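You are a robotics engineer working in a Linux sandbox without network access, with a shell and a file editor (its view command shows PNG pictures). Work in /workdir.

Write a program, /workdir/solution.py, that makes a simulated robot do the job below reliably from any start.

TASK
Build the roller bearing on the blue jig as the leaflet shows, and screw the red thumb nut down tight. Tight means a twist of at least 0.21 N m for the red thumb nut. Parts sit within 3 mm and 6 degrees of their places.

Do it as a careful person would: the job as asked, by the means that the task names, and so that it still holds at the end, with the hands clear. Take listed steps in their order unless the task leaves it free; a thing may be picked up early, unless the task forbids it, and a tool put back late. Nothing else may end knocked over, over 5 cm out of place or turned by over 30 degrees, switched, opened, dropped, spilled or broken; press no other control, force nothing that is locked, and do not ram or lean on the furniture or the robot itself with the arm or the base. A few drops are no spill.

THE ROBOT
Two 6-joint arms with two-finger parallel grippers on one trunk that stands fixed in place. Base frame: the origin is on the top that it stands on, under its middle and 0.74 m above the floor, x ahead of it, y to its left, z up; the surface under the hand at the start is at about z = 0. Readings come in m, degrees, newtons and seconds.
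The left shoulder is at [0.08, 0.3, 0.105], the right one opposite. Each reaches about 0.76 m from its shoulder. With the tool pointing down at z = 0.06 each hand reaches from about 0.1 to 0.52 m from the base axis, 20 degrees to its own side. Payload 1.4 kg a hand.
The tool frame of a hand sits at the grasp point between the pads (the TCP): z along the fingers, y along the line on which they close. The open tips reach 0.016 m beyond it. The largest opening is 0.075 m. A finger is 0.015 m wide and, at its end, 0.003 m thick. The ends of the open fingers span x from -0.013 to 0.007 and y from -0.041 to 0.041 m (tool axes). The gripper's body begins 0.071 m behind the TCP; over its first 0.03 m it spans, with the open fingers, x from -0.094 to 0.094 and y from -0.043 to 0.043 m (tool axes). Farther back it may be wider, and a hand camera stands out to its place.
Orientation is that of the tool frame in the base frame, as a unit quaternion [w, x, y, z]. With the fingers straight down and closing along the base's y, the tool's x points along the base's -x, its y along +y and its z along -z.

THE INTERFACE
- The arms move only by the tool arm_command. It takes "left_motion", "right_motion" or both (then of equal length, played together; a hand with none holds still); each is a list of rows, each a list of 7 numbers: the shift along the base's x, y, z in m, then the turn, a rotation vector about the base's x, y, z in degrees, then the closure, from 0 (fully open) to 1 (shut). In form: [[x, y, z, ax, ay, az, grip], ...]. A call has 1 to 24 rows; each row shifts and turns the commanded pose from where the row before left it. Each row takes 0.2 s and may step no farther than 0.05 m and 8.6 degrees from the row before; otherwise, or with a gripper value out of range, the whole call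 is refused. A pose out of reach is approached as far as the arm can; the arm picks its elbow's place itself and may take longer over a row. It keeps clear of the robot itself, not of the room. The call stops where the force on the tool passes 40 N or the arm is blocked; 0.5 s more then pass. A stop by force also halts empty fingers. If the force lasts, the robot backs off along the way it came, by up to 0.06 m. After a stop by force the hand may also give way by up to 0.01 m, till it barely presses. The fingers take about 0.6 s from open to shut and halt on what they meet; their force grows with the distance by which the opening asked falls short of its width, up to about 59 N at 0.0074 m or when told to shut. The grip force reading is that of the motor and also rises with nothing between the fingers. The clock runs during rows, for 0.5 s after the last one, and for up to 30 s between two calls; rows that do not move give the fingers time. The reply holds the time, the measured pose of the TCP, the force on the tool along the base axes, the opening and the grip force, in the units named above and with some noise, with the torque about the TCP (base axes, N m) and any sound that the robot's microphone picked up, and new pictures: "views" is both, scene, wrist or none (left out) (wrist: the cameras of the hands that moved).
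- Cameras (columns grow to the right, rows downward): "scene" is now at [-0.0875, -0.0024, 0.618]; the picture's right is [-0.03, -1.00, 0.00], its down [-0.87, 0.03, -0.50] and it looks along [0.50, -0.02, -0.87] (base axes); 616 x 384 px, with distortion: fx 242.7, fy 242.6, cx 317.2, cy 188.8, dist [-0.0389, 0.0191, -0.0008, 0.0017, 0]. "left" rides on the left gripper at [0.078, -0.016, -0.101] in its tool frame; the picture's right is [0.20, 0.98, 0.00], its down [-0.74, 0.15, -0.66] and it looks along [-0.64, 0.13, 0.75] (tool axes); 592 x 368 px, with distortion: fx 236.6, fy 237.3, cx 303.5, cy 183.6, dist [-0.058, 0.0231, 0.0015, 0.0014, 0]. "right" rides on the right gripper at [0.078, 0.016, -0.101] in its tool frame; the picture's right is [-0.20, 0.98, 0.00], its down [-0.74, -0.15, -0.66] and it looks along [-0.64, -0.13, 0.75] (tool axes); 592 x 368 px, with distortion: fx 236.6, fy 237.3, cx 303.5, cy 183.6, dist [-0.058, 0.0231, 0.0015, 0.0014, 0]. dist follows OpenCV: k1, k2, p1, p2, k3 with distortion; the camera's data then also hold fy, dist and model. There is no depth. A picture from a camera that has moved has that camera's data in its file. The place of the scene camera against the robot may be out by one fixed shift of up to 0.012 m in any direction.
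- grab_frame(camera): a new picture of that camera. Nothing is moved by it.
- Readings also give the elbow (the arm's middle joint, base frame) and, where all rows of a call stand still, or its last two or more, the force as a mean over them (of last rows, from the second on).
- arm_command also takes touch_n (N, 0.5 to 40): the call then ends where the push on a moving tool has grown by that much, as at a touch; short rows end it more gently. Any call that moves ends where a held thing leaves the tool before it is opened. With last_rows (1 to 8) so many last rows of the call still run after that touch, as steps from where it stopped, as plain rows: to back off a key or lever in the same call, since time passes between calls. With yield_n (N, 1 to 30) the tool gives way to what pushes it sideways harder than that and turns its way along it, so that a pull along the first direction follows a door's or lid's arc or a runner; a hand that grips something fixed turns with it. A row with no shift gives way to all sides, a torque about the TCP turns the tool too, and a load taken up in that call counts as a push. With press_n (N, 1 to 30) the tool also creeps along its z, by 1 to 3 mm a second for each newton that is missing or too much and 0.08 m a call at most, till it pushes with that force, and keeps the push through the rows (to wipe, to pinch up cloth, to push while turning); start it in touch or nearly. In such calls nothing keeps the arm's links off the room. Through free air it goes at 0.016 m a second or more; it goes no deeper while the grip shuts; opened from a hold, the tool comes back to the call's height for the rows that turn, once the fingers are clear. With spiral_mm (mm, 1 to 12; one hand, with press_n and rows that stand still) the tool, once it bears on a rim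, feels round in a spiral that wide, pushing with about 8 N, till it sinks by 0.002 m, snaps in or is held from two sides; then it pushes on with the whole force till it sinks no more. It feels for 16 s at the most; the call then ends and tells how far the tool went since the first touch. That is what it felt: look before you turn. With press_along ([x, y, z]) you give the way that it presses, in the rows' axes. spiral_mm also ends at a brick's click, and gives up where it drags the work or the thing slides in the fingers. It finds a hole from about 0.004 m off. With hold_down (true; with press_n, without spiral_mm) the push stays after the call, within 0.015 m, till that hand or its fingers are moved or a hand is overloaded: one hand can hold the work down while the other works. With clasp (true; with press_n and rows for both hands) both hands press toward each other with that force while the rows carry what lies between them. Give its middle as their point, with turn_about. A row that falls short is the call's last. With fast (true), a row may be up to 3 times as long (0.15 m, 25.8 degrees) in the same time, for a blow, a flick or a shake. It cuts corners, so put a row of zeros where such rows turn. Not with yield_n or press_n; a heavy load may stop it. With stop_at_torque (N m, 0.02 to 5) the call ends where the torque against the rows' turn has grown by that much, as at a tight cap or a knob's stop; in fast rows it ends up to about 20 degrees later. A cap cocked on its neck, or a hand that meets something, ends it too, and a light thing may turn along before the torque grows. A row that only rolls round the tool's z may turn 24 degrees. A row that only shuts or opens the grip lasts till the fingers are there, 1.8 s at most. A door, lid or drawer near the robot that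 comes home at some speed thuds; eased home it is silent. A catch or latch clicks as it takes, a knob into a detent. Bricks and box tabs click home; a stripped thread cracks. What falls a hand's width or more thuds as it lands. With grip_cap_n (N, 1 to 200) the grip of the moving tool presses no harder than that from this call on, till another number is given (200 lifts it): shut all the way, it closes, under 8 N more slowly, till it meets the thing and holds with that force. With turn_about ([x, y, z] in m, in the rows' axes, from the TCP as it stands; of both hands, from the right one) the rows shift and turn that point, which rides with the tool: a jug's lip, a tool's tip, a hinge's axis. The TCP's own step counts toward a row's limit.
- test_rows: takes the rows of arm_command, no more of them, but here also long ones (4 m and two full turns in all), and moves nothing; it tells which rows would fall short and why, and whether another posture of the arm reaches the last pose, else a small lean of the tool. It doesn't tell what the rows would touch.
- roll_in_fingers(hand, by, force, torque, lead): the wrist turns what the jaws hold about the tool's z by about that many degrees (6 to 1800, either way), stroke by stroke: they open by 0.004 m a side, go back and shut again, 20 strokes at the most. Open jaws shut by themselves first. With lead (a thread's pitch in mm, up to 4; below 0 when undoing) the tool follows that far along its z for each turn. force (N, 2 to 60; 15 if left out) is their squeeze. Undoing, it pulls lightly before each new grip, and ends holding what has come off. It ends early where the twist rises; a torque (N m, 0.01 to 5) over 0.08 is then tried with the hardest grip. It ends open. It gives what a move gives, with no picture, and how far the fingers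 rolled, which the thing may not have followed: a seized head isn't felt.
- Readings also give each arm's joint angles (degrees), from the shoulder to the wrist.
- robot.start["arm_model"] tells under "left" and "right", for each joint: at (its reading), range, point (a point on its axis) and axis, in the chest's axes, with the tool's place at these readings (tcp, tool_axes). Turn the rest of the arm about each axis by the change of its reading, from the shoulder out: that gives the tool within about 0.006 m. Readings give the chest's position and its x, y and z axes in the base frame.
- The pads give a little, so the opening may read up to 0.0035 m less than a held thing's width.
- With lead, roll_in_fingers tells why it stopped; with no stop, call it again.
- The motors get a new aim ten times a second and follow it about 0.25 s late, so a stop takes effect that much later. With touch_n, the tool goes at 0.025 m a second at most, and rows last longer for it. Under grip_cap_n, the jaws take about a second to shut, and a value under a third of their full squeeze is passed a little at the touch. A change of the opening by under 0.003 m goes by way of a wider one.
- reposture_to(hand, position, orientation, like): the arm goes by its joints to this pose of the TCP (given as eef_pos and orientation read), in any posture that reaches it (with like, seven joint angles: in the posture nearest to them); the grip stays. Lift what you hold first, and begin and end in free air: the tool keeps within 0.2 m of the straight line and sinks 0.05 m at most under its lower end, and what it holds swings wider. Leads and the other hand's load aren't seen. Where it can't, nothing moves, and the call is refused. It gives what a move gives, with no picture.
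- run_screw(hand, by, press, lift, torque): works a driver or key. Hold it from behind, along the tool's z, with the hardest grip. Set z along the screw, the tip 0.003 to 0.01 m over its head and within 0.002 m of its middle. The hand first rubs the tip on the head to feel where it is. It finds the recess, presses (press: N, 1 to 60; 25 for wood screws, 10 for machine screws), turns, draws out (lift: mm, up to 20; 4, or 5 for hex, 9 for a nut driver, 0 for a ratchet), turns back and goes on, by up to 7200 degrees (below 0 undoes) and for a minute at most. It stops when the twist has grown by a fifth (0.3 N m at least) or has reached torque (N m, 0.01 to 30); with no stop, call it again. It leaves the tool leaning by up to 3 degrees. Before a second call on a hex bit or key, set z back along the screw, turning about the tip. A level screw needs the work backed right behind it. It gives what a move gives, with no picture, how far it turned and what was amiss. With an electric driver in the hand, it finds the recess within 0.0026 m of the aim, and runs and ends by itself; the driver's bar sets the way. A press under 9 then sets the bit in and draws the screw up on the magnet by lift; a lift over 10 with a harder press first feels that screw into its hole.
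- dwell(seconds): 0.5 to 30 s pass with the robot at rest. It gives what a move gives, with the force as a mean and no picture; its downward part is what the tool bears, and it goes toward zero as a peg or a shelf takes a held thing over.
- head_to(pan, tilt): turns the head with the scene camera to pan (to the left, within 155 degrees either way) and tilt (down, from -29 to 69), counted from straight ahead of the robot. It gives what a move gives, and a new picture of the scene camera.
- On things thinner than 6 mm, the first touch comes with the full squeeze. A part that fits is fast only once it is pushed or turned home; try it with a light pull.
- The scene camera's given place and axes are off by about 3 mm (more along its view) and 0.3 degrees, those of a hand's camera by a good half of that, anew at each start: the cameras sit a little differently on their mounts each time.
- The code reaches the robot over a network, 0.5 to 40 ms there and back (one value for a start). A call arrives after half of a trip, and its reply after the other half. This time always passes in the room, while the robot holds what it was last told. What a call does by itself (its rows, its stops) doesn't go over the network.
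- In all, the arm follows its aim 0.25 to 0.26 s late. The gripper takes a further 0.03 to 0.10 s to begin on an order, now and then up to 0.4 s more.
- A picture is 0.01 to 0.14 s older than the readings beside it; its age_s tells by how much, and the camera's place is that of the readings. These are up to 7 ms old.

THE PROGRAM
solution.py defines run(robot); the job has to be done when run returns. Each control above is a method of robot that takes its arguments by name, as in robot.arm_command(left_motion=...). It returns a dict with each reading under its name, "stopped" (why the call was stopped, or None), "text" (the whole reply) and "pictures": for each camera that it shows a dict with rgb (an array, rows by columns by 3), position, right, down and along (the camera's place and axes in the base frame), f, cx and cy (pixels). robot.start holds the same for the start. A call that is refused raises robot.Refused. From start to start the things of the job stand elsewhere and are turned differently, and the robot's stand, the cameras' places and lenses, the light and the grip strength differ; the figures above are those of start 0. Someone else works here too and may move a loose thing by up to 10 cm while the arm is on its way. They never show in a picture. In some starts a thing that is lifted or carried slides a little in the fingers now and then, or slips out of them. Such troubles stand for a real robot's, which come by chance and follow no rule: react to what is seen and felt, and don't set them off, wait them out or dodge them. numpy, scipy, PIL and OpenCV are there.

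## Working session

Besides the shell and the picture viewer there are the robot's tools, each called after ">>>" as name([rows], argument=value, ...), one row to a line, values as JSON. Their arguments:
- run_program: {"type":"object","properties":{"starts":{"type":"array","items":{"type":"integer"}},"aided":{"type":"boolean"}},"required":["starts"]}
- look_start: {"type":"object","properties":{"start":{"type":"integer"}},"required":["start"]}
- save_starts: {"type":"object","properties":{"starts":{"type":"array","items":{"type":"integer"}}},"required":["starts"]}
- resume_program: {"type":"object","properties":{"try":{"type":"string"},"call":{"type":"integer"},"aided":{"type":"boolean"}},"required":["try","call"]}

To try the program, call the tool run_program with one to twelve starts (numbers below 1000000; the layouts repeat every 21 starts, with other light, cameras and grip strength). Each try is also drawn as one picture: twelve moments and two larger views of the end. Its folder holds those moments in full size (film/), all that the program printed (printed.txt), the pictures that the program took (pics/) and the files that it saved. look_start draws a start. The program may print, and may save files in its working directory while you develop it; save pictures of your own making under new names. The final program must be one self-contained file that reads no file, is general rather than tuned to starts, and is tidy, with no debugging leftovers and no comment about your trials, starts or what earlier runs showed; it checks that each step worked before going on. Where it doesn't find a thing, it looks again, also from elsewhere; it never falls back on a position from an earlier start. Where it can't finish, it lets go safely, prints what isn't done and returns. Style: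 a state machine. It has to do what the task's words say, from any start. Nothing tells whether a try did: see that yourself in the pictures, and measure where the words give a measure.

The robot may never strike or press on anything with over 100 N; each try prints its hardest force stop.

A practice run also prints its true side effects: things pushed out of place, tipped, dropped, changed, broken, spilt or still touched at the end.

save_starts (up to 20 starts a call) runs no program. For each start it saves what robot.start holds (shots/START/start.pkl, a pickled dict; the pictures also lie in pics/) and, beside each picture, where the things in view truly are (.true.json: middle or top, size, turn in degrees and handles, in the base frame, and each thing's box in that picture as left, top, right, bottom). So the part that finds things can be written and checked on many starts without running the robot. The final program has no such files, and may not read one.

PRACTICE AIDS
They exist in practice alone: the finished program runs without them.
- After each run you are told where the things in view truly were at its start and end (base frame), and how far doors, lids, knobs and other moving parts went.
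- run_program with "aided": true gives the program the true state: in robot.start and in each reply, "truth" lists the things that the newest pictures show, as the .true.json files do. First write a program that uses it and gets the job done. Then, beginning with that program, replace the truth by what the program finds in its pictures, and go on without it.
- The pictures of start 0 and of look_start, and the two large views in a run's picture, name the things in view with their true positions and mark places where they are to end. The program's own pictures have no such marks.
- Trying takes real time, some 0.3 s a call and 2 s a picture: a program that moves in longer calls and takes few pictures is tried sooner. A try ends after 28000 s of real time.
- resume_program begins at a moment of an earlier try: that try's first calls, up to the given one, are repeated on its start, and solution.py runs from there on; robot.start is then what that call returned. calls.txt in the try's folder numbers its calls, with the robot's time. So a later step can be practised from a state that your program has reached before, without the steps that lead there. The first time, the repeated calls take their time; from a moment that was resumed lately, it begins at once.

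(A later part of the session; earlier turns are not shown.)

```bash
cd /workdir && cat src/g_space.py src/h_arm.py src/i_calib.py
```

```text
# --------------------------------------------------------------------------
# Free space and ways through it
# --------------------------------------------------------------------------

CLUTTER_TOP = 0.04


def hand_points(opening):
    """Points all over the hand, in the tool's frame."""
    z = np.array([16.5, 11, 6, 0, -6, -12, -20, -30, -41, -52, -62]) * MM
    x0, x1, thick = (np.interp(-z, -FINGER_SECTIONS[:, 0], FINGER_SECTIONS[:, k]) for k in (1, 2, 3))
    fingers = [np.c_[x0 + (x1 - x0) * along, s * (opening / 2 + thick * across), z]
               for along in (0, 0.33, 0.67, 1) for across in (0, 1) for s in (1, -1)]
    body = block(np.linspace(-0.094, 0.012, 5), np.linspace(-0.066, 0.066, 5), (-0.066, -0.12))
    camera = block((0.04, 0.07, 0.096), (-0.04, 0, 0.04), (-0.08, -0.135))
    return np.vstack(fingers + [body, camera])


def capsule_gap(points, a, b, radius):
    t = np.clip(((points - a) * (b - a)).sum(-1) / ((b - a) ** 2).sum(-1), 0, 1)
    return np.linalg.norm(points - a - t[..., None] * (b - a), axis=-1) - radius


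def capsule(a, b, radius):
    return lambda p: capsule_gap(p, a, b, radius)


def column(place, radius, top):
    return lambda p: np.maximum(np.hypot(p[..., 0] - place[0], p[..., 1] - place[1]) - radius, p[..., 2] - top)


def slab(pose, half, top):
    return lambda p: np.maximum((np.abs(pose.to_local(p)[..., :2]) - half).max(-1), p[..., 2] - top)


def leaflet_wedge(pose, margin):
    top = LEAFLET_SLANT * np.cos(LEAFLET_LEAN)
    normals = np.array([(-np.cos(LEAFLET_LEAN), 0, np.sin(LEAFLET_LEAN)), (1, 0, 0), (0, 1, 0), (0, -1, 0), (0, 0, 1)])
    sides = np.array([0, LEAFLET_DEPTH, LEAFLET_HALF, LEAFLET_HALF, top]) + margin
    return lambda p: (pose.to_local(p) @ normals.T - sides).max(-1)


def arm_obstacles(hand, q):
    tool, base = forward(hand, q), arm_base(hand)
    return ([capsule(*link) for link in arm_capsules(hand, q)]
            + [capsule(base + UP * 0.01, base + UP * 0.015, SHOULDER_ROOM),
               capsule(*tool.to_world(block((-0.05, 0.05), [0], [-0.1])), 0.075),
               capsule(*tool.to_world(np.array([(-0.01, 0, -0.06), (0.0, 0, -0.01)])), 0.05)])


def least_gap(obstacles, points):
    return np.min([obstacle(points) for obstacle in obstacles], axis=0)


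def arm_gap(obstacles, hand, foot, postures, points):
    """The least gap between an arm, with these points on its tool, and the obstacles or its own shoulder."""
    cloud = np.array([forward(hand, q).to_world(points) for q in postures])
    links = [arm_capsules(hand, q) for q in postures]
    a, b, radius = (np.array([[link[k] for link in arm] for arm in links]) for k in range(3))
    beads = a[:, 2:, None] + (b - a)[:, 2:, None] * np.linspace(0, 1, 4)[:, None]
    own = [capsule_gap(cloud, a[:, k, None], b[:, k, None], radius[0, k] - 13 * MM).min() for k in (0, 1)]
    return min(least_gap(obstacles, foot.to_world(cloud)).min(),
               (least_gap(obstacles, foot.to_world(beads)) - radius[:, 2:, None]).min(), *own)


class Space:
    """What an arm must not touch: things, and the robot's body.  Each obstacle gives the points' distances from it."""

    def __init__(self, floor, things):
        self.things = [lambda p: p[..., 2] - floor] + things
        self.body = [capsule(*TRUNK_AXIS, TRUNK_RADIUS), column(np.zeros(3), TRUNK_FOOT, 0.05)]

    def gap(self, points):
        return least_gap(self.things + self.body, points)

    def room(self, eye, postures, points):
        """The least gap of an arm in these postures: as it truly stands, and as the robot reckons it from its own body."""
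        return min(arm_gap(self.things + self.body, eye.hand, eye.foot, postures + eye.zeros, points),
                   arm_gap(self.body, eye.hand, Pose(), postures, points))


def between(a, b, step):
    """Postures from a (left out) to b, no joint turning by more than step at a time."""
    count = max(1, int(np.ceil(np.abs((b - a) / step).max())))
    return [a + (b - a) * k / count for k in range(1, count + 1)]


JOINT_COST = np.array([1.0, 1.0, 0.8, 0.5, 0.5, 0.25])


def find_way(space, eye, start, goal, points, margin=0.012):
    """Postures that lead from start to goal by straight joint moves; None if there are none."""
    margin = min(margin, space.room(eye, [start, goal], points) - 2 * MM)

    def free(a, b):
        postures = between(a, b, 3 * DEG / JOINT_COST)
        return all(space.room(eye, part, points) >= margin for part in (postures[::-4], postures))

    def length(way):
        return sum(np.linalg.norm((b - a) * JOINT_COST) for a, b in zip([start] + way, way))

    def drawn_in(swing, roll):
        for reach, height, pitch in ((0.3, 0.16, 10), (0.36, 0.2, 30), (0.24, 0.15, 0), (0.3, 0.25, 30), (0.4, 0.38, 70)):
            place = arm_base(eye.hand) * [1, 1, 0] + heading(swing) * reach + UP * height
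            q = inverse(eye.hand, Pose(place, tool_axes(swing, pitch * DEG)))
            if joint_room(q) > 0:
                yield np.r_[q[:5], roll]

    if free(start, goal):
        return [goal]
    middle = (start + goal) / 2
    ways = [[middle - np.array([0, 1, 0, 0, 0, 0]) * lift * DEG, goal] for lift in (5, 10, 20)]
    ways += [[via, goal] for q in (start, middle, goal) for via in drawn_in(q[0], q[5])]
    ways += [[a, b, goal] for a, b in zip(drawn_in(start[0], start[5]), drawn_in(goal[0], goal[5]))]
    ways += [[a, b, goal] for a, b in zip(drawn_in(start[0], 0.0), drawn_in(goal[0], 0.0))]
    return next((way for way in sorted(ways, key=length) if all(map(free, [start] + way, way))), None)


# --------------------------------------------------------------------------
# Moving an arm
# --------------------------------------------------------------------------

FULL_OPENING = 0.075
PLAY = np.array([0.17, 0.05, 0.05, 0.06, 0.12, 0.18]) * DEG
DRAG = np.array([0.33, 0.1, 0.85, 0.75, 0.75, 0.65]) * DEG
DRAG_PER_TORQUE = np.array([0, 0.12, 0, 0, 0, 0]) * DEG
STIFFNESS = np.array([80, 80, 80, 10, 10, 10])
BRISK, GENTLE, SLOW = 0.045, 0.021, 0.005
BACK_OFF = np.repeat([0.025, 15 * DEG], 3)


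class Setback(Exception):
    """Something did not go as planned; the job takes stock and goes on."""


class Arm:
    """One arm in terms of its motors' angles.

    Friction holds each joint short of its aim, so the aim is set ahead by a
    lead that is learnt on the way.  side tells on which side of its play each
    joint rests; goals are postures of the links, which lag by that play.
    """

    def __init__(self, robot, name):
        self.robot, self.name = robot, name
        self.reply = robot.start
        self.q = joints_of_reply(name, self.reply)
        self.aim, self.trail, self.cornered = None, [], False
        self.side, self.load, self.grip = np.zeros(6), NO_LOAD, 0.0
        self.learnt = np.zeros((2, 6))

    @property
    def opening(self):
        return self.reply[self.name + "_gripper_width"]

    @property
    def links(self):
        return self.q - PLAY * self.side

    @property
    def state(self):
        return self.q, self.side, self.load

    def note(self, reply, passed=()):
        """Take in a reply, after a move through the postures passed."""
        self.reply = reply
        for q in list(passed) + [joints_of_reply(self.name, reply)]:
            self.side = np.clip(self.side + (q - self.q) / PLAY, -1, 1)
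            self.q = q

    def lead(self, q, way):
        """How far the aim lies ahead of q for joints that go that way (1 or -1; 0 to rest)."""
        own = weight_torques(self.name, q)
        drag = DRAG + DRAG_PER_TORQUE * np.abs(own) + (self.learnt[0] - self.learnt[1]) / 2
        return way * drag + self.learnt.mean(0) - (weight_torques(self.name, q, self.load) - own) / STIFFNESS

    def learn(self, goal, way):
        miss = np.clip(goal - self.q, -0.8 * DEG, 0.8 * DEG)
        self.learnt = np.clip(self.learnt + 0.3 * miss * np.array([way > 0, way < 0]), -1.2 * DEG, 1.2 * DEG)

    def fix_aim(self):
        """Make the aim known again after a call that ended early; where it ran out of reach, go back along the trail."""
        self.aim = self.q + self.lead(self.q, 0)
        here = tool = forward(self.name, self.aim)
        while self.cornered and self.trail and (np.abs(here.twist_to(tool)) < BACK_OFF).all():
            self.aim = self.trail.pop()
            tool = forward(self.name, self.aim)
        self.cornered = False
        x, y, z, w = Rotation.from_matrix(tool.R).as_quat()
        self.note(self.robot.reposture_to(hand=self.name, position=tool.p.tolist(), orientation=[w, x, y, z],
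                                          like=reading_of_joints(self.name, self.aim)))

    def send(self, aims, grips=None, passed=(), look=False, **options):
        """Play a row for each aim; raises Setback if the call ends early."""
        path = [self.aim] + aims
        poses = [forward(self.name, q) for q in path]
        grips = grips or [self.grip] * len(aims)
        rows = [[*(a.twist_to(b) / np.repeat([1, DEG], 3)).tolist(), float(grip)]
                for a, b, grip in zip(poses, poses[1:], grips)]
        self.aim, self.grip = aims[-1], grips[-1]
        for first in range(0, len(rows), 24):
            if look and first + 24 >= len(rows):
                options["views"] = "wrist"
            reply = self.robot.arm_command(**{self.name + "_motion": rows[first:first + 24]}, **options)
            stop = reply["stopped"] or next((key for key in reply if "out of reach" in key), None)
            if stop:
                self.note(reply)
                self.trail += aims[:np.argmin(np.abs(np.array(path) - self.q).max(1))]
                self.aim, self.cornered = None, "out of reach" in stop
                raise Setback(f"the {self.name} arm stopped: {stop}")
        self.trail = self.trail[-100:] + aims
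        self.note(reply, passed)

    def rows_to(self, a, b, pace=BRISK):
        """Aims from a (left out) to b, each within the limits of a row."""
        count = 1
        while True:
            aims = [a + (b - a) * k / count for k in range(count + 1)]
            poses = [forward(self.name, q) for q in aims]
            steps = np.linalg.norm(np.reshape([p.twist_to(n) for p, n in zip(poses, poses[1:])], (-1, 2, 3)), axis=2)
            excess = (steps / [pace, 8.4 * DEG]).max()
            if excess <= 1:
                return aims[1:]
            count = max(count + 1, int(count * excess))

    def follow(self, legs, opening=None, settle=1, look=False, open_first=False):
        """Go by straight joint moves through legs, a list of (posture, pace).

        After settle rows of rest the aim is drawn back, which stops all creep.
        """
        if self.aim is None:
            self.fix_aim()
        aims, passed, way, run = [self.aim] * (1 + open_first), [self.q], np.zeros(6), np.zeros(6)
        for links, pace in legs:
            q = passed[-1]
            step = links - q + PLAY * np.where(way, way, self.side)
            way = np.where(np.abs(step) > 0.1 * DEG, np.sign(step), way)
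            goal = np.where(np.abs(step) > 0.1 * DEG, links + PLAY * way, q)
            run = np.where(run * (goal - q) > 0, run, 0) + goal - q
            start = q + self.lead(q, way)
            if pace < BRISK and np.abs(start - aims[-1]).max() > 1 * DEG:
                aims += self.rows_to(aims[-1], start)
            aims += self.rows_to(aims[-1], goal + self.lead(goal, way), pace)
            passed.append(goal)
        if settle:
            aims += aims[-1:] * settle + [goal + self.lead(goal, 0.2 * way)]
        grips = None if opening is None else [1 - opening / FULL_OPENING] * (len(aims) - 1)
        self.send(aims[1:], grips, passed[1:-1], look)
        return goal, way * (np.abs(run) > 0.7 * DEG)

    def trim(self, links, tolerance):
        """Inch the joints toward links till each is within its tolerance; they move in jerks."""
        push, last, rest = np.zeros(6), np.zeros(6), self.q
        for _ in range(8):
            way = np.sign(links - self.links) * (np.abs(links - self.links) > tolerance)
            if not way.any():
                break
            push = np.where(way == last, push + 0.1 * DEG, -0.05 * DEG)
            goal, last = np.where(way, links + PLAY * way, np.where(np.isinf(tolerance), rest, self.q)), way
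            aim = goal + self.lead(goal, way) + way * push
            self.send([aim, aim, goal + self.lead(goal, 0)])

    def set_opening(self, opening, look=False):
        self.send([self.aim], [1 - opening / FULL_OPENING], look=look)


# --------------------------------------------------------------------------
# Where the hands and cameras truly are
# --------------------------------------------------------------------------


def frame_twists(frame, point):
    """How a frame's shifts along and turns about its axes (columns) shift a point that rides on it, and turn it."""
    return np.block([[frame.R, np.cross(frame.R.T, point - frame.p).T], [np.zeros((3, 3)), frame.R]])


class Eye:
    """The errors of an arm and its camera, as numbers that Calibration fits.

    They are: each joint's zero, its play and its sag under torque, the shift and
    turn of the camera on the hand, and the shift and tilt of the arm's foot.
    The arm is set up so that, wrong zeros or not, its tool is about where it is
    read in the posture of the start; the foot's shift counts from there.
    """

    DOUBT = np.r_[np.array([1, 1, 1, 3, 3, 3]) * DEG, [0.05 * DEG] * 6, np.array([0, 0.1, 0.2, 0.5, 0.5, 0.5]) * DEG,
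                  [0.3 * MM] * 3, [0.25 * DEG] * 3, [4 * MM] * 3, [0.7 * DEG] * 2]
    SCATTER = np.full(6, 0.05 * DEG)

    def __init__(self, hand, q, mount):
        self.hand, self.first_zeros, self.first_mount = hand, np.zeros(6), mount
        self.set_up = joint_twists(hand, q, forward(hand, q).p) * np.repeat([1, 0], 3)[:, None]
        self.x = np.zeros(len(self.DOUBT))

    @property
    def zeros(self):
        return self.first_zeros + self.x[:6]

    @property
    def mount(self):
        return Pose(self.x[18:21], rot_vec(self.x[21:24])) @ self.first_mount

    @property
    def foot(self):
        base = Pose(arm_base(self.hand))
        return base.nudged(np.r_[self.x[24:], 0.0] - self.set_up @ self.zeros) @ base.inv()

    def joint_errors(self, q, side, load):
        return self.zeros - (PLAY + self.x[6:12]) * side + self.x[12:18] * weight_torques(self.hand, q, load)

    def tool(self, q, side=0, load=NO_LOAD):
        return self.foot @ forward(self.hand, q + self.joint_errors(q, side, load))

    def posture(self, tool, side=0, load=NO_LOAD):
        """The motors' angles that put the tool truly at a pose; None if it is too far."""
        q = inverse(self.hand, self.foot.inv() @ tool)
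        return None if q is None else q - self.joint_errors(q, side, load)

    def camera(self, state):
        return self.tool(*state) @ self.mount

    def slopes(self, state, point):
        """The twists about a point, riding with the camera, of the errors and of the scatter."""
        q, side, load = state
        tool = self.tool(*state)
        joints = joint_twists(self.hand, q + self.joint_errors(*state), point)
        return (np.hstack([joints - self.set_up, -joints * side, joints * weight_torques(self.hand, q, load),
                           frame_twists(tool, point), frame_twists(Pose(arm_base(self.hand)), point)[:, :5]]), joints * self.SCATTER)


class HeadEye:
    """The shift and turn of the head camera from where it is said to be."""

    DOUBT = np.array([7 * MM] * 3 + [0.3 * DEG] * 3)

    def __init__(self):
        self.x = np.zeros(6)

    def camera(self, told):
        return told.nudged(self.x)

    def slopes(self, told, point):
        twists = frame_twists(Pose(told.p), point)
        return twists, twists * np.repeat([1 * MM, 0.1 * DEG], 3)


class Mark:
    """A plate on the bench that the cameras are checked against."""

    DOUBT = np.array([0.05, 0.05, 0.2])
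    TWISTS = np.eye(6)[:, [0, 1, 5]]

    def __init__(self, pose, shape):
        self.first, self.shape, self.x = pose, shape, np.zeros(3)

    @property
    def pose(self):
        return self.first.nudged(self.TWISTS @ self.x)


class Calibration:
    """Fits the eyes' errors and the marks' places to all sightings of the marks."""

    def __init__(self, unknowns):
        ends = np.cumsum([len(item.x) for item in unknowns])
        self.spans = [(item, slice(end - len(item.x), end)) for item, end in zip(unknowns, ends)]
        self.scale = np.concatenate([item.DOUBT for item in unknowns]) + 1e-9
        self.sightings, self.terms = [], []

    def term(self, eye, state, mark, seen, doubt):
        """What a sighting adds to the normal equations, around the present values."""
        camera, span = eye.camera(state), dict(self.spans)
        miss = (camera @ seen).twist_to(mark.pose)
        slope = np.zeros((6, len(self.scale)))
        slope[:, span[eye]], scatter = eye.slopes(state, camera.to_world(seen.p))
        slope[:, span[mark]] = -Mark.TWISTS
        turn = np.kron(np.eye(2), camera.R)
        weight = np.linalg.inv(turn @ doubt @ turn.T + scatter @ scatter.T)
        settled = len(self.terms) == len(self.sightings) or sum(s[0] is eye for s in self.sightings) > 8
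        weight /= np.sqrt(1 + settled * miss @ weight @ miss / 25)
        wanted = miss + slope @ np.concatenate([item.x for item, _ in self.spans])
        slope *= self.scale
        return np.c_[slope.T @ weight @ slope, slope.T @ weight @ wanted]

    def add(self, eye, state, mark, view, fit):
        """Take in a sighting; returns the likeliest pose of the camera at that moment."""
        turn = np.kron(np.eye(2), view.pose.R)
        doubt = np.linalg.inv(turn.T @ fit.information @ turn + np.eye(6))
        self.sightings.append((eye, state, mark, view.pose.inv() @ fit.pose, doubt))
        self.terms.append(self.term(*self.sightings[-1]))
        self.solve()
        camera = eye.camera(state)
        seen = camera @ view.pose.inv() @ fit.pose
        scatter = eye.slopes(state, seen.p)[1]
        scatter = 4 * scatter @ scatter.T
        miss = scatter @ np.linalg.solve(scatter + turn @ doubt @ turn.T, seen.twist_to(mark.pose))
        return Pose(seen.p).nudged(miss) @ Pose(-seen.p) @ camera

    def solve(self):
        total = np.sum(self.terms, axis=0)
        x = np.linalg.solve(total[:, :-1] + np.eye(len(total)), total[:, -1]) * self.scale
        for item, span in self.spans:
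            item.x = x[span]

    def refine(self, rounds=2):
        for _ in range(rounds if self.sightings else 0):
            self.terms = [self.term(*sighting) for sighting in self.sightings]
            self.solve()
```

```bash
cd /workdir && cat src/j_parts.py src/k_hand.py src/l_bench.py
```

```text
# --------------------------------------------------------------------------
# The loose parts
# --------------------------------------------------------------------------


@dataclass(eq=False)
class Kind:
    """A kind of part.  Lengths are given in mm."""

    name: str
    shape: object   # its outline, see fit_outline
    cue: object     # its colour against the bench
    mass: float
    size: tuple     # radius and height
    face: tuple     # bore, radius and height of the flat ring by which it is spotted
    beside: tuple   # radii between which the bench shows around that ring
    pinch: tuple    # where the fingertips hold it: ahead of its axis, beside it, above its foot
    widths: tuple   # the opening on the way to it, the least and the most when it is held
    levels: tuple   # its foot above the jig's plate: where it enters, is let go, and is seated
    turn: float = 0.0   # after what turn it looks the same; 0 if it is round
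    close: object = None   # its outline from close by, if that differs

    def __post_init__(self):
        for name in ("size", "face", "beside", "pinch", "widths", "levels"):
            setattr(self, name, np.array(getattr(self, name)) * MM)
        self.close = self.close or self.shape
        self.radius, self.height = self.size
        self.core = self.radius if self.face[0] else 7.5 * MM
        self.tube = (max(self.face[0] - 1 * MM, 0.0), self.radius, 0.0, self.height)
        self.entry, self.release, self.seat = self.levels + PLATE_TOP


INNER = Kind("inner ring", inner_ring_shape, STEEL, 0.29, (32.5, 31), (23, 28.5, 31), (35, 42),
             (0, 0, 11.5), (75, 53, 60), (44.5, 0, 0))
CAGE = Kind("cage", cage_shape, BRASS, 0.15, (41.5, 27), (32, 43, 12), (54, 62),
            (27.4, 0, 9), (75, 57, 67), (5, 0, 0), POCKET_STEP)
ROLLER = Kind("roller", roller_shape, STEEL, 0.035, (7.5, 25), (0, 6, 25), (11, 17),
              (0, 0, 15.5), (32, 10, 16), (28, 17.5, 5), close=held_roller_shape)
OUTER = Kind("outer ring", outer_ring_shape, STEEL, 0.47, (50, 36), (45, 49.5, 36), (53, 59),
             (0, 47.2, 20), (26, 1.5, 8), (30, 12, 0))
ANGLE = Kind("angle ring", angle_ring_shape, STEEL, 0.14, (32.5, 14), (23, 30, 12), (36, 43),
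             (0, 0, 6.8), (75, 50, 66), (44.5, 31, 31))
DISC = Kind("clamp disc", disc_shape, BLACK, 0.17, (27, 10), (6, 23, 8), (32, 38),
            (0, 0, 2.2), (72, 48, 55), (69, 45, 45), close=close_disc_shape)
NUT = Kind("thumb nut", nut_shape, RED, 0.03, (15, 16), (5, 14, 12), (24, 30),
           (0, 0, 3.5), (50, 26, 34), (69, 60, 55), close=close_nut_shape)
FALLEN = Kind("fallen roller", fallen_roller_shape, BRIGHT, 0.035, (14, 15), (0, 7, 13), (17, 23),
              (0, 0, 2), (36, 10, 27), (0, 0, 0), np.pi)
KINDS = (OUTER, CAGE, INNER, ANGLE, DISC, NUT, ROLLER)
ROLLERS = (ROLLER, FALLEN)


class Part:
    """A part as it was last seen; pose is that of the middle of its foot."""

    def __init__(self, kind, pose, merit=1.0):
        self.kind, self.pose, self.merit, self.brought = kind, pose, merit, False

    def obstacle(self):
        if self.kind is FALLEN:
            return capsule(*self.pose.to_world(block((-6 * MM, 6 * MM), [0], [ROLLER.radius])), 9 * MM)
        return column(self.pose.p, self.kind.radius, self.pose.p[2] + self.kind.height)


def spot(view, kind, middle, half, level):
    """The places on a level, best first, where the colours in a view suggest a kind of part."""
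    plan = Plan(view, level + kind.face[2], middle, half)
    shade = plan.rgb @ kind.cue
    inside, beside = plan.ring(*kind.face[:2]), plan.ring(*kind.beside)
    shares = [plan.total(1, kernel) for kernel in (inside, beside)]
    score = (plan.mean(shade, inside, 0.01) - plan.mean(shade, beside, 0.01)) * (np.minimum(*shares) > 0.4)
    if not level:
        score *= ramp(plan.mean(plan.bench(), beside, 0.01), 0.15, 0.45)
    return [place + UP * level for place, _ in plan.peaks(score, 0.04, max(kind.radius / 2, 0.012), 40)]


def fit_part(view, kind, place, search=4 * MM):
    """The best fit of a part that stands near place."""
    pose = Pose(place)
    if kind.turn:
        shifts = grid_shifts(search + 2 * MM, 1.5 * MM)
        pose = max((Pose(place, rot_z(turn)) for turn in np.arange(0, kind.turn, 5 * DEG)),
                   key=lambda p: match_scores(view, kind.shape(p.to_local(view.pose.p)).moved(p), shifts).max())
    depth = 1.5 * MM if kind.radius > 0.02 else 0.1 * MM
    spread = np.array([8 * MM, 8 * MM, depth, 0.005, 0.005, 0.1 if kind.turn else 1e-4])
    return fit_outline(view, kind.shape, pose, spread, search, reaches=(2.5, 2, 2), slack=1.1 * MM)


def identify(view, kind, place, search=4 * MM, expected=False):
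    """The part of a kind that a view shows near place, or None."""
    fit = fit_part(view, kind, place, search)
    if fit.support > (0.6 if expected else 0.85 if kind in ROLLERS else 0.72) and fit.count >= (24 if kind is FALLEN else 14):
        return Part(kind, upright(fit.pose, place[2]), fit.support * min(1, fit.count / 24) * (0.9 if place[2] else 1))
    return None


def recognise(view, part):
    """A known part as a view shows it, or None; a roller may turn out to lie, or to stand."""
    found = [identify(view, part.kind, part.pose.p, 10 * MM, expected=True)]
    if part.kind in ROLLERS and not (found[0] and found[0].merit > 0.95):
        found.append(identify(view, FALLEN if part.kind is ROLLER else ROLLER, part.pose.p, 12 * MM))
    return max(filter(None, found), key=lambda again: again.merit, default=None)


def find_parts(view, kinds, middle, half, ground, level=0.0):
    """The parts of these kinds that a view shows on a level around middle.

    ground(place) gives the level on which a part can stand there, or None.
    """
    found = []
    for kind in kinds:
        places = [place for place in spot(view, kind, middle, half, level) if ground(place) == level]
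        if kind in ROLLERS:
            places = [place for place in places if all(flat_distance(place, big.pose.p) > big.kind.radius + 0.012
                                                       for big in found if big.kind not in ROLLERS)]
        found += filter(None, (identify(view, kind, place) for place in places[:{ROLLER: 20, FALLEN: 8}.get(kind, 3)]))
    return distinct(found)


def distinct(parts):
    """Of parts that would stand in the same place, the one that was seen best."""
    kept = []
    for part in sorted(parts, key=lambda p: (p.kind in ROLLERS, -p.merit)):
        if all(flat_distance(part.pose.p, other.pose.p) > part.kind.core + other.kind.core - 1.5 * MM for other in kept):
            kept.append(part)
    return kept


# --------------------------------------------------------------------------
# A hand with its camera and what it holds
# --------------------------------------------------------------------------

PAD = np.array([0.0, 0.0, 11 * MM])
MOUNT_DOUBT = np.array([1.7 * MM] * 3 + [0.17 * DEG] * 3)
WRIST_RESERVE = 1.2 * DEG
SWUNG = [1, 3, 4]


def grip_pose(pinch, pitch):
    """The pose of the tool whose fingertips are at pinch."""
    R = tool_axes(0.0, pitch)
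    lowest = ((finger_blocks(0.0)[0] - PAD) @ R.T)[:, 2].min()
    return Pose(pinch - UP * lowest - R @ PAD, R)


def part_points(kind):
    return np.vstack([circle_edge(r, z, STEEL, 12).points for r, z in
                      ((kind.radius, 0), (kind.radius / 2, 0), (kind.radius, kind.height))])


class Hand:
    """An arm, its camera and the part in its fingers.

    bias moves the calibrated pose of the tool to where the last picture put it;
    held is the pose of the part in the tool's frame.
    """

    def __init__(self, robot, name):
        self.name, self.arm = name, Arm(robot, name)
        self.told_mount = forward(name, self.arm.q).inv() @ View(robot.start["pictures"][name]).told
        self.eye = Eye(name, self.arm.q, self.told_mount)
        self.bias, self.mounts, self.bench_colour = Pose(), [], BENCH_GREEN
        self.part = self.held = None

    @property
    def tool(self):
        return self.bias @ self.eye.tool(*self.arm.state)

    @property
    def part_pose(self):
        return self.tool @ self.held

    @property
    def tip_level(self):
        return self.tool.to_world(np.vstack(finger_blocks(self.arm.opening)))[:, 2].min()

    def grips(self, kind):
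        """Whether the fingers stand as they do on a part of this kind."""
        return kind.widths[1] < self.arm.opening < kind.widths[2]

    def hold(self, part, held):
        self.part, self.held = part, held
        self.arm.load = (part.kind.mass, held.to_world(UP * part.kind.height / 2)) if part else NO_LOAD

    def points(self, opening=None):
        points = hand_points(self.arm.opening if opening is None else opening)
        return np.vstack([points, self.held.to_world(part_points(self.part.kind))]) if self.part else points

    def view(self):
        """The picture that came with the last move."""
        view = View(self.arm.reply["pictures"][self.name], self.eye.camera(self.arm.state))
        colour = view.bench_colour()
        self.bench_colour = self.bench_colour if colour is None else colour
        hide_hand(view, self.eye.tool(*self.arm.state), self.arm.opening)
        return view.balance(self.bench_colour)

    def check_mount(self):
        """Measure the camera's seat on the hand by the open fingers in its picture."""
        view, fingers = self.view(), finger_shape(self.arm.opening)
        view.pose, view.hidden = self.told_mount, view.hidden * 0
        fit = fit_outline(view, lambda eye: fingers, Pose(), MOUNT_DOUBT, pivot=view.pose.p, reaches=(6, 4, 2.5, 1.5, 1.5))
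        if fit.support > 0.85:
            self.mounts.append(self.told_mount.twist_to(fit.pose.inv() @ self.told_mount))
            self.eye.first_mount = self.told_mount.nudged(np.median(self.mounts, axis=0))

    def measure_held(self, view, standing=False):
        """Measure the part in the fingers, which may still stand on the bench, and tell whether it was made out.

        A ring may sit higher or lower between the pads than thought; a roller is too small to tell that from a shift.
        """
        tool, kind, fits = self.tool, self.part.kind, []
        small = kind in ROLLERS
        for slide in (None,) if small else (None, 0, -3, 3, 6, 9):
            wide = slide is not None
            shift = [2 if wide else 1.2 if standing else 0.5] * 2 + [0.3 if small else 2 if wide else 1]
            tilt = [0.2, 0.2] if standing else [2 if kind is OUTER else 0.2, 0.3 if small else 3 if wide else 1]
            doubt = np.r_[shift, tilt, 2 if standing and kind.turn else 0.2] * np.repeat([MM, DEG], 3)
            fit = fit_outline(view, kind.close, self.part_pose.shifted(-UP * (slide or 0) * MM), np.kron(np.eye(2), tool.R) * doubt,
                              5 * MM * wide, pivot=tool.to_world(PAD))
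            fits.append((fit.support - 0.08 * wide, fit.pose))
            if fit.support > 0.9:
                break
        support, pose = max(fits, key=lambda fit: fit[0])
        if support > (0.7 if small and not standing else 0.5):
            self.held = tool.inv() @ pose
        return support > 0.47

    def posture(self, tool, exact=True):
        """The posture that puts the tool at a pose; None if the arm cannot take it."""
        if exact:
            q = self.eye.posture(self.bias.inv() @ tool, 0, self.arm.load)
        else:
            q = inverse(self.name, self.eye.foot.inv() @ tool)
            q = None if q is None else q - self.eye.zeros
        return q if joint_room(q) > (0 if exact else WRIST_RESERVE) else None

    def raised(self, tool, height, exact=True):
        """The posture with the tool so much higher, leaning outward if the wrist needs that."""
        pad = Pose(tool.to_world(PAD))
        across = unit(np.cross(pad.p - arm_base(self.name), UP))
        for lean in np.arange(0, 0.01 + abs(height) * 0.3 / MM, 1.5) * DEG:
            for sign in (1, -1):
                q = self.posture(pad.nudged(np.r_[UP * height, across * lean * sign]) @ pad.inv() @ tool, exact)
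                if joint_room(q) > min(WRIST_RESERVE, height * 0.1 * DEG / MM):
                    return q
        return None

    def shaft(self, tool, heights, pace=GENTLE):
        """Legs along the vertical through a pose of the tool, by way of these heights above it."""
        heights = [h for a, b in zip(heights, heights[1:]) for h in np.linspace(a, b, 2 + int(abs(b - a) / 0.019))[1:]]
        legs = [(self.raised(tool, height), pace) for height in heights]
        if any(q is None for q, _ in legs):
            raise Setback(f"the {self.name} arm cannot go straight up or down there")
        return legs

    def lift(self, height):
        """Legs that lift the tool: straight up if the arm can, else by the shoulder alone."""
        try:
            return self.shaft(self.tool, [0.0, max(height, 1 * MM)])
        except Setback:
            links = self.arm.links
            return [(links + np.eye(6)[1] * height / joint_twists(self.name, links, self.tool.p)[2, 1], GENTLE)]

    def swung(self, point, goal):
        """Turns of shoulder and wrist that bring a point that rides on the tool to goal."""
        links, turn = self.arm.links, np.zeros(6)
        start = self.eye.tool(links, 0, self.arm.load)
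        local = self.tool.to_local(point)
        for _ in range(3):
            now = self.eye.tool(links + turn, 0, self.arm.load).to_world(local)
            slope = joint_twists(self.name, links + turn, now)[:3, SWUNG]
            turn[SWUNG] += np.linalg.solve(slope, goal - point - (now - start.to_world(local)))
        return turn

    def trim(self, point, goal, tolerances):
        """Bring a point to goal by shoulder, wrist pitch and wrist yaw, each within its tolerance in m.

        Returns how far the wrist had to move it.
        """
        turn, limits = self.swung(point, goal), np.full(6, np.inf)
        levers = np.linalg.norm(joint_twists(self.name, self.arm.q, point)[:3, SWUNG], axis=0)
        limits[SWUNG] = tolerances / levers
        if joint_room(self.arm.links + turn) < -1 * DEG or np.abs(turn[3:]).max() > 4 * DEG:
            raise Setback(f"the {self.name} hand is too far off its place")
        self.arm.trim(self.arm.links + turn, limits)
        return np.linalg.norm((turn[SWUNG] * levers)[1:])


# --------------------------------------------------------------------------
# What is known of the bench
# --------------------------------------------------------------------------

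ROUGH_SIGHT = np.array([0.02] * 3 + [0.06] * 3)
FINE_SIGHT = np.array([3 * MM] * 3 + [1 * DEG] * 3)
NEARBY = 0.12
BEARING = (0.0, 46 * MM, PLATE_TOP, 46 * MM)
POCKET_ORDER = (0, 6, 3, 9, 1, 7, 4, 10, 2, 8, 5, 11)
STEPS = (INNER, CAGE) + (ROLLER,) * POCKETS + (OUTER, ANGLE, DISC, NUT)


class Bench:
    """The jig, the tray, the leaflet, the loose parts and those that are built in.

    The poses of the built parts are given in the jig's frame.
    """

    def __init__(self, jig, tray, leaflet, eyes):
        self.marks = [Mark(jig, jig_shape)] + ([Mark(tray, tray_shape)] if tray else [])
        self.leaflet, self.head = leaflet, HeadEye()
        self.calibration = Calibration(eyes + [self.head] + self.marks)
        self.loose, self.built, self.last_loss = [], [], jig.p

    @property
    def jig(self):
        return self.marks[0].pose

    @property
    def next_kind(self):
        return STEPS[len(self.built)] if len(self.built) < len(STEPS) else None

    def seat(self, kind):
        """Where the next part of a kind belongs, in the jig's frame."""
        place = self.built[:2][-1].pose.p if kind in (CAGE, OUTER) else np.zeros(3)
        if kind is ROLLER:
            place = self.built[1].pose.to_world(heading(POCKET_ORDER[len(self.built) - 2] * POCKET_STEP) * (PITCH_RADIUS + 0.2 * MM))
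        return np.array([place[0], place[1], kind.seat])

    def entry(self, kind):
        """Where the next part of a kind enters its place, in the base frame."""
        return self.jig.to_world(self.seat(kind) * [1, 1, 0] + UP * kind.entry)

    def pocket_rim(self, offsets):
        """How high above its entry a roller lands at these offsets from it: on the inner ring or on the prongs."""
        outward = offsets @ unit((self.entry(ROLLER) - self.jig.p) * [1, 1, 0])
        return PLATE_TOP - ROLLER.entry + np.where(outward < -1.1 * MM, INNER.height, CAGE_TOP)

    def standing(self):
        """Every part with its pose in the base frame."""
        return [(part, part.pose) for part in self.loose] + [(part, self.jig @ part.pose) for part in self.built]

    def covers(self, without=None):
        return [(pose, part.kind.tube) for part, pose in self.standing() if part is not without]

    def ground(self, place):
        """The level on which a loose part would stand at a place; None where none can."""
        ahead, aside, _ = self.leaflet.to_local(place)
        on_robot = any((np.abs(place - arm_base(hand))[:2] < [0.045, 0.107]).all() for hand in SIDE)
        if (on_robot or np.linalg.norm(place) < TRUNK_FOOT or flat_distance(place, self.jig.p) < CAGE.radius + 4 * MM
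                or (ahead > 0 and abs(aside) < LEAFLET_HALF * (1 + 4 * ahead))):
            return None
        inside = max((half - np.abs(mark.pose.to_local(place)[:2])).min() for mark, half in zip(self.marks, (PLATE_HALF, TRAY_HALF)))
        return PLATE_TOP if inside > 0 else 0.0 if inside < -4 * MM else None

    def space(self, fine=False, without=None, floor=-0.01):
        """The obstacles: all the parts (without the one to be taken) if fine, else a level above them."""
        jig = self.jig.p
        things = [leaflet_wedge(self.leaflet, 0.01)]
        if not fine:
            return Space(CLUTTER_TOP, things + [column(jig, OUTER.radius, OUTER.seat + OUTER.height),
                                                column(jig, INNER.radius, DISC.seat + DISC.height), column(jig, NUT.radius, STUD[3])])
        things += [slab(mark.pose, half, PLATE_TOP) for mark, half in zip(self.marks, (PLATE_HALF, TRAY_HALF))]
        things += [column(jig, tube[1], tube[3]) for tube in (POST, STUD)]
        if without and self.built:
            things.append(column(jig, PITCH_RADIUS + ROLLER.radius, INNER.seat + INNER.height))
        return Space(floor, things + [part.obstacle() for part in self.loose if part is not without])

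    def calibrate(self, eye, shots):
        """Find an arm's errors from (state, view) of the marks, and tell whether that worked.

        The zeros of the wrist may be far out, so they are searched for first.
        """
        def match(zeros):
            eye.first_zeros, total = np.r_[0, 0, 0, zeros, 0], 0.0
            for (state, view), edges in zip(shots, outlines):
                view.pose = eye.camera(state)
                total += match_scores(view, edges, np.zeros((1, 3)), 8)[0]
            return total

        outlines = [joined([mark.shape(mark.pose.to_local(view.pose.p)).moved(mark.pose) for mark in self.marks]) for _, view in shots]
        match(max(product(np.arange(-12, 12.1, 1.5) * DEG, np.arange(-10, 10.1, 2) * DEG), key=match))
        for _ in range(2):
            missed = []
            for state, view in shots:
                view.pose = eye.camera(state)
                missed += [] if self.sight(eye, state, view, rough=True) else [(state, view)]
                self.calibration.refine()
            shots = missed
        return sum(sighting[0] is eye for sighting in self.calibration.sightings) >= 4

    def sight(self, eye, state, view, covers=(), rough=False):
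        """Check a camera against the jig and the tray, set the view's pose right, and tell whether either was seen."""
        covers, seen = self.covers() + list(covers), None
        for mark in self.marks[::-1]:
            near = [cover for cover in covers if flat_distance(cover[0].p, mark.pose.p) < 0.2]
            fit = (fit_outline(view, mark.shape, mark.pose, ROUGH_SIGHT, 0.025, covers=near, reaches=(8, 5, 3, 2, 1.5, 1.5)) if rough
                   else fit_outline(view, mark.shape, mark.pose, FINE_SIGHT, covers=near, reaches=(4, 2, 1.5, 1.5)))
            if fit.support > 0.8 and fit.count > (50 if rough else 30):
                seen = self.calibration.add(eye, state, mark, view, fit)
        view.pose = seen or eye.camera(state)
        return seen is not None

    def in_plain_sight(self, view, part):
        rim = circle_edge(part.kind.radius, part.kind.height, STEEL, 12).points + part.pose.p
        return view.shows(view.project(rim), 4).all() and not any(
            behind(pose.to_local(rim), pose.to_local(view.pose.p), tube).any() for pose, tube in self.covers(part))

    def refresh(self, view, middle, half=NEARBY):
        """Bring the loose parts around middle up to date with a view; returns the known ones in it."""
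        seen = []
        for part in [part for part in self.loose if flat_distance(part.pose.p, middle) < half]:
            again = recognise(view, part)
            if again:
                part.kind, part.pose, part.merit = again.kind, again.pose, max(again.merit, part.merit)
                seen.append(part)
            elif self.in_plain_sight(view, part):
                self.forget(part)
                self.last_loss = part.pose.p
            elif part.kind in ROLLERS:
                part.merit = 0.0

        def ground(place):
            taken = any(flat_distance(place, part.pose.p) < part.kind.core + 6 * MM for part in self.loose if part.merit)
            hidden = behind((place + UP * 0.02 - self.jig.p)[None], view.pose.p - self.jig.p, BEARING)[0]
            return None if taken or hidden else self.ground(place)

        kinds = self.wanted() + [FALLEN] * (ROLLER in self.wanted())
        self.add(find_parts(view, kinds, middle, (half, half), ground))
        self.add(find_parts(view, [kind for kind in kinds if kind.radius < 0.02], middle, (half, half), ground, PLATE_TOP))
        return seen

    def forget(self, part):
        self.loose = [other for other in self.loose if other is not part]

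    def watch_built(self, view, covers):
        """Follow the small shifts on the jig of what the next part has to fit: the inner ring, then the cage."""
        if 0 < len(self.built) <= 2 + POCKETS:
            part = self.built[:2][-1]
            shape = partial(filled_cage_shape, POCKET_ORDER[:len(self.built) - 2]) if part.kind is CAGE else part.kind.shape
            covers = covers + [(self.jig, POST), (self.jig, STUD)] + [(self.jig @ self.built[0].pose, INNER.tube)] * (part.kind is CAGE)
            spread = np.array([1 * MM, 1 * MM, 0.1 * MM, 1e-3, 1e-3, 2 * DEG if part.kind.turn else 1e-4])
            fit = fit_outline(view, shape, self.jig @ part.pose, spread, covers=covers, reaches=(4, 2.5, 1.5, 1.5))
            if fit.support > 0.5 and fit.count > 25:
                part.pose = upright(self.jig.inv() @ fit.pose, part.pose.p[2])

    def seated(self, view, kind):
        """The pose on the jig of the next part, if a view shows it in its place."""
        pose = self.jig @ Pose(self.seat(kind))
        spread = np.array([1 * MM, 1 * MM, 0.2 * MM, 1e-3, 1e-3, 3 * DEG if kind.turn else 1e-4])
        covers = [(self.jig, tube) for tube in (POST, STUD) if tube[3] > kind.seat + kind.height]
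        shape = kind.shape if kind is ROLLER else kind.close
        fit = fit_outline(view, shape, pose, spread, covers=covers, reaches=(4, 2.5, 1.5, 1.5), slack=0.7 * MM)
        if fit.support > 0.7 and fit.count >= 12 and flat_distance(fit.pose.p, pose.p) < 1.8 * MM:
            return upright(self.jig.inv() @ fit.pose, kind.seat)
        return None

    def wanted(self):
        return [kind for kind in KINDS if kind in STEPS[len(self.built):]]

    def add(self, parts):
        """Take in newly seen parts; there is but one of each kind, except for the rollers."""
        for part in parts:
            rivals = [other for other in self.loose if other.kind is part.kind and part.kind not in ROLLERS]
            if all(part.merit > min(other.merit, 0.9) for other in rivals):
                self.loose = [other for other in self.loose if other not in rivals] + [part]
        self.loose = distinct(self.loose)
```

```bash
cd /workdir && cat src/m_plan.py
```

```text
# --------------------------------------------------------------------------
# Choosing hands, grips and places
# --------------------------------------------------------------------------

CARRY_LEVEL = CLUTTER_TOP + 0.015
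OVER_STUD = STUD[3] + 0.012
YAWS = np.arange(0, 360, 15) * DEG
PITCHES = np.array([0, 5, -5, 10, -10, 15, -15, 22, -22, 30, -30, 40, 50]) * DEG
PITCH_COST, DETOUR_COST = 1 / (8 * DEG), 2.0
LET_GO = 6 * MM
STRETCHED = -33 * DEG
STROKE_STEP = 8 * DEG
ALIKE = np.repeat([0.02, 20 * DEG], 3)


def park_posture(name):
    swing = SIDE[name] * 100 * DEG
    return inverse(name, Pose(arm_base(name) * [1, 1, 0] + heading(swing) * 0.28 + UP * 0.15, tool_axes(swing, 10 * DEG)))


@dataclass(eq=False)
class Stand:
    """Where a hand takes or leaves a part: the part's pose, and the posture high above."""

    pose: Pose
    above: np.ndarray
    cost: float


@dataclass(eq=False)
class Move:
    """A part's way: direct to the jig, or else to a better place on the bench."""

    hand: Hand
    part: Part
    grip: Pose
    pick: Stand
    cost: float
    direct: bool = True


def cheapest(options):
    return min(filter(None, options), key=lambda option: option.cost, default=None)


def best_stand(hand, space, poses, grip, opening, rise, least, dislike=lambda pose: 0.0):
    """Of the poses of a part held by grip, the one that the hand serves best; None if none."""
    options, points = [], hand_points(opening)
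    for pose in poses:
        q = hand.posture(pose @ grip, exact=False)
        if q is not None:
            cramped, stretched = max(0.0, 1 - joint_room(q) / (6 * DEG)), max(0.0, STRETCHED - q[2]) / (8 * DEG)
            options.append((0.1 * q[5] ** 2 + 0.3 * cramped + stretched + dislike(pose), pose, q))
    best = None
    for cost, pose, q in sorted(options, key=lambda option: option[0]):
        if best and cost > best.cost:
            break
        tool = pose @ grip
        gap = space.gap(tool.to_world(points) + UP * np.array([0, 0.012, 0.03])[:, None, None]).min()
        cost += 2 * max(0.0, 1 - gap / (2.5 * least))
        if gap > least and (best is None or cost < best.cost):
            above = hand.raised(tool, rise, exact=False)
            room = 0.0 if above is None else space.room(hand.eye, [q, above], points[points[:, 2] < -0.06])
            if room > 0.01:
                best = cheapest([best, Stand(pose, above, cost + 2 * ramp(room, 0.025, 0.01))])
    return best


def yaws_of(kind, yaw):
    return yaw + np.arange(0, 2 * np.pi - 0.01, kind.turn) if kind.turn else YAWS


def grips_of(kind):
    """(cost, grip) of the ways to hold a part.

    A fallen roller is taken aslant, to be stood up; if it is hemmed in, it is
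    first taken from above, by its side or by its ends, to a free place.
    """
    if kind is FALLEN:
        return ([(cost, grip_pose(kind.pinch, pitch * DEG)) for cost, pitch in ((0, -35), (0, 40), (2, -29), (2, 33))]
                + [(12 + abs(pitch) * PITCH_COST + ahead, Pose(R=rot_z(turn)) @ grip_pose(kind.pinch + [ahead * MM, 0, 0], pitch))
                   for pitch in PITCHES[:9] for turn in (0, np.pi / 2) for ahead in (0, 4)])
    return [(abs(pitch) * PITCH_COST, grip_pose(kind.pinch * [1, side, 1], pitch))
            for pitch in PITCHES for side in ((1, -1) if kind.pinch[1] else (1,))]


def resting_poses(kind, grip, place):
    """The poses in which a part may be left at a place; a fallen roller held aslant then all but stands."""
    leans = [Pose()]
    if kind is FALLEN and abs(grip.R[0, 2]) > np.sin(25.5 * DEG):
        turns = np.sign(grip.R[0, 2]) * np.array([80, 73]) * DEG
        leans = [Pose(UP * (ROLLER.height / 2 * abs(np.sin(a)) + ROLLER.radius * np.cos(a)), rot_y(a)) @ Pose(-UP * ROLLER.radius)
                 for a in turns]
    return [Pose(place, rot_z(yaw)) @ lean for lean in leans for yaw in YAWS]


def viewing_posture(hand, place, yaw, lean, tilt, distance):
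    """The posture in which a hand's camera looks at a place; the angles, in degrees, count from the way out to it."""
    out = unit((place - arm_base(hand.name)) * [1, 1, 0])
    R = rot_vec((np.cross(out, UP) * lean + out * tilt) * DEG) @ tool_axes(np.arctan2(out[1], out[0]) + yaw * DEG)
    q = hand.posture(Pose(place - R @ hand.eye.mount.to_world(UP * distance), R), exact=False)
    return q if joint_room(q) > 3 * DEG else None


class Planner:
    """Works out how the parts get from the bench to the jig."""

    def __init__(self, bench, hands):
        self.bench, self.hands, self.mishaps = bench, hands, []

    @property
    def builder(self):
        return min(self.hands, key=lambda hand: flat_distance(arm_base(hand.name), self.bench.jig.p))

    def other(self, hand):
        return next(other for other in self.hands if other is not hand)

    def space(self, hand, fine=False, without=None):
        """The obstacles for a hand; it works among the parts only while the other is parked."""
        space, other = self.bench.space(fine, without), self.other(hand)
        space.body += arm_obstacles(other.name, park_posture(other.name) if fine else other.arm.q)
        return space

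    def taking(self, hand, part, pose, grip, near=None):
        """The stand for taking a part that is at pose, turned about like near if that is given; unlike those that failed."""
        def failures(pose):
            return sum(move.hand is hand and (np.abs((move.pick.pose @ move.grip).twist_to(pose @ grip)) < ALIKE).all()
                       for move in self.mishaps)

        yaws = yaws_of(part.kind, pose.yaw)
        yaws = yaws if near is None else [min(yaws, key=lambda yaw: abs(wrap(yaw - near.yaw)))]
        return best_stand(hand, self.space(hand, True, part), [Pose(pose.p, rot_z(yaw)) for yaw in yaws], grip,
                          part.kind.widths[0], CARRY_LEVEL, 1.5 * MM if near or pose.p[2] else 3 * MM, failures)

    def stroke(self, hand, grip):
        """The longest run of yaws, clockwise, through which a hand can turn the nut with a grip."""
        space, points, jig = self.space(hand, True), hand_points(NUT.widths[0]), self.bench.jig.p
        out, runs = jig - arm_base(hand.name), [[]]
        for yaw in np.arctan2(out[1], out[0]) + np.arange(16, -17, -1) * STROKE_STEP:
            postures = [hand.posture(Pose(jig + UP * level, rot_z(yaw)) @ grip, exact=False) for level in (NUT.seat, NUT.release)]
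            if all(q is not None and q[2] > 1.5 * STRETCHED for q in postures) and space.room(hand.eye, postures[:1], points) > 8 * MM:
                runs[-1].append(yaw)
            else:
                runs.append([])
        return max(runs, key=len)

    def entering(self, hand, kind, grip):
        """The stand for building a part in; its pose is the one at which the part enters."""
        jig, place = self.bench.jig, self.bench.entry(kind)
        out = unit((place - jig.p) * [1, 1, 0]) * (kind is ROLLER)
        yaws, cost = yaws_of(kind, jig.yaw), 0.0
        if kind is NUT:
            stroke = self.stroke(hand, grip)
            yaws, cost = stroke[:len(stroke) // 2], 30 / (len(stroke) + 1)
        return best_stand(hand, self.space(hand, True), [Pose(place, rot_z(yaw)) for yaw in yaws], grip,
                          kind.widths[2] + LET_GO, OVER_STUD - kind.entry, 1.5 * MM,
                          lambda pose: cost + 0.4 * (out @ out - pose.R[:, 0] @ out))

    def touching(self, hand, point):
        """The stand, with its grip, at which the shut fingertips touch a point on the jig."""
        space, poses = self.space(hand, True), [Pose(point, rot_z(yaw)) for yaw in YAWS]
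        for pitch in PITCHES:
            grip = grip_pose(np.zeros(3), pitch)
            stand = best_stand(hand, space, poses, grip, 0.0, max(OVER_STUD - point[2], 0.015), 1.5 * MM)
            if stand:
                return stand, grip
        raise Setback(f"the {hand.name} fingertips cannot get at the work")

    def entries(self, kind):
        """(cost, hand, grip) of the ways to build a part in, cheapest first."""
        found = []
        for hand in self.hands:
            for cost, grip in grips_of(kind):
                stand = self.entering(hand, kind, grip)
                found += [(cost + stand.cost, hand, grip)] if stand else []
        return sorted(found, key=lambda entry: entry[0])

    def direct(self, entries, parts, limit, pose=None):
        """The cheapest move, under limit, of one of the parts straight to the jig."""
        best = None
        for cost, hand, grip in entries:
            for part in parts:
                pick = cost < limit and self.taking(hand, part, pose or part.pose, grip)
                if pick and cost + pick.cost < limit:
                    best = Move(hand, part, grip, pick, cost + pick.cost)
                    limit = best.cost - 0.1
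        return best

    def free_room(self, part, places):
        """How much room is left around a part that stands at each of the places."""
        space = self.bench.space(True, part, floor=-1.0)
        space.things += [column(arm_base(name), 0.12, 0.1) for name in SIDE] + [leaflet_wedge(self.bench.leaflet, 0.07)]
        return space.gap(places * [1, 1, 0] + UP * 4 * MM) - part.kind.radius

    def leaving(self, hand, part, grip):
        """The stand at which a hand leaves a part on the bench, where the builder gets it with ease."""
        places = block(np.arange(0.12, 0.56, 0.015), np.arange(-0.6, 0.6, 0.015), [0.0])
        room = self.free_room(part, places)
        reach, own, way = (np.hypot(*(places - p)[:, :2].T) for p in (arm_base(self.builder.name), arm_base(hand.name), part.pose.p))
        costs = np.maximum(0, 1 - room / 0.04) * 2 + ((reach - 0.3) / 0.17) ** 4 + way
        order = [k for k in np.argsort(costs) if room[k] > 0.02 and 0.18 < reach[k] < 0.48 and own[k] < 0.7]
        space, failed = self.space(hand, True, part), []
        for k in order:
            if all(flat_distance(places[k], place) > 0.025 for place in failed):
                stand = best_stand(hand, space, resting_poses(part.kind, grip, places[k]), grip,
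                                   part.kind.widths[2] + LET_GO, CARRY_LEVEL, 3 * MM)
                if stand:
                    return Stand(stand.pose, stand.above, stand.cost + costs[k] - way[k])
                failed.append(places[k])
        return None

    def relay(self, part, hands):
        """The cheapest move of a part to a place from which it goes to the jig with ease."""
        best = None
        for hand in hands:
            for cost, grip in grips_of(part.kind):
                pick = (best is None or cost / 4 < best.cost) and self.taking(hand, part, part.pose, grip)
                stand = pick and self.leaving(hand, part, grip)
                if stand:
                    best = cheapest([best, Move(hand, part, grip, pick, cost / 4 + pick.cost + stand.cost, False)])
        return best

    def next_move(self, busy, loose):
        """The next move of one of the loose parts; the hand that is busy brings over what it can before it makes way."""
        kind = self.bench.next_kind
        parts = [part for part in loose if part.kind is kind]
        entries = self.entries(kind)
        if not entries:
            return None
        limit = entries[0][0] + DETOUR_COST
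        mine = self.direct([entry for entry in entries if entry[1] is busy], parts, limit)
        if mine:
            return mine
        stranded = [part for part in parts if not part.brought and not self.direct(entries, [part], limit)]
        if busy is not self.builder:
            for part in stranded:
                move = self.relay(part, [busy])
                if move and (move.cost < 2 or len(stranded) == len(parts)):
                    return move
        stranded += [part for part in loose if part.kind is FALLEN and kind is ROLLER]
        return (self.direct(entries, parts, limit) or next(filter(None, (self.relay(part, self.hands) for part in stranded)), None)
                or self.direct(entries, parts, np.inf))

    def sighting_postures(self, hand, count):
        """Postures from which the hand's camera sees the marks, chosen to tell most about the arm."""
        space, points, options = self.space(hand), hand_points(FULL_OPENING), []
        for mark in self.bench.marks:
            for *angles, distance in product((-90, -45, 0, 45, 90), (0, 25), (-12, 12), (0.2, 0.29)):
                q = viewing_posture(hand, mark.pose.p, *angles, distance)
                if q is not None and space.room(hand.eye, [q], points) > 0.025:
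                    slope = hand.eye.slopes((q, np.zeros(6), NO_LOAD), mark.pose.p)[0] * Eye.DOUBT
                    options.append((q, slope / np.repeat([2 * MM * distance / 0.2, 0.5 * DEG], 3)[:, None]))
        known, chosen = np.eye(len(Eye.DOUBT)), []
        while options and len(chosen) < count:
            q, slope = options.pop(np.argmax([np.linalg.slogdet(known + s.T @ s)[1] for _, s in options]))
            known += slope.T @ slope
            chosen.append(q)
        return sorted(chosen, key=lambda q: q[5])

    def outlooks(self, start):
        """(hand, posture, place) from which the hands' cameras look at the jig from all sides and over all of the bench.

        Those near start come first.
        """
        jig, space, points, options = self.bench.jig.p, self.bench.space(), hand_points(FULL_OPENING), []
        targets = [(jig, yaw) for yaw in (-90, 0, 90)] + [(start * [1, 1, 0], 0)]
        targets += [(place, (-40, 40)[k % 2]) for k, place in enumerate(block(np.arange(0.1, 0.8, 0.16), np.arange(-0.64, 0.7, 0.16), [0.0]))]
        for place, yaw in targets:
            hands = sorted(self.hands, key=lambda hand: flat_distance(arm_base(hand.name), place) - 0.1 * (hand is self.builder))
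            ways = ((hand, viewing_posture(hand, place, yaw, lean, 0, distance))
                    for hand in hands for lean, distance in ((0, 0.26), (-15, 0.24), (15, 0.36)))
            options += islice(((hand, q, place) for hand, q in ways if q is not None and space.room(hand.eye, [q], points) > 0.025), 1)
        order = [(self.builder, None, start)]
        while options:
            hand, _, last = order[-1]
            costs = [flat_distance(place, start) + flat_distance(place, last) + 0.3 * (other is not hand) for other, _, place in options]
            order.append(options.pop(np.argmin(costs)))
        return order[1:]
```

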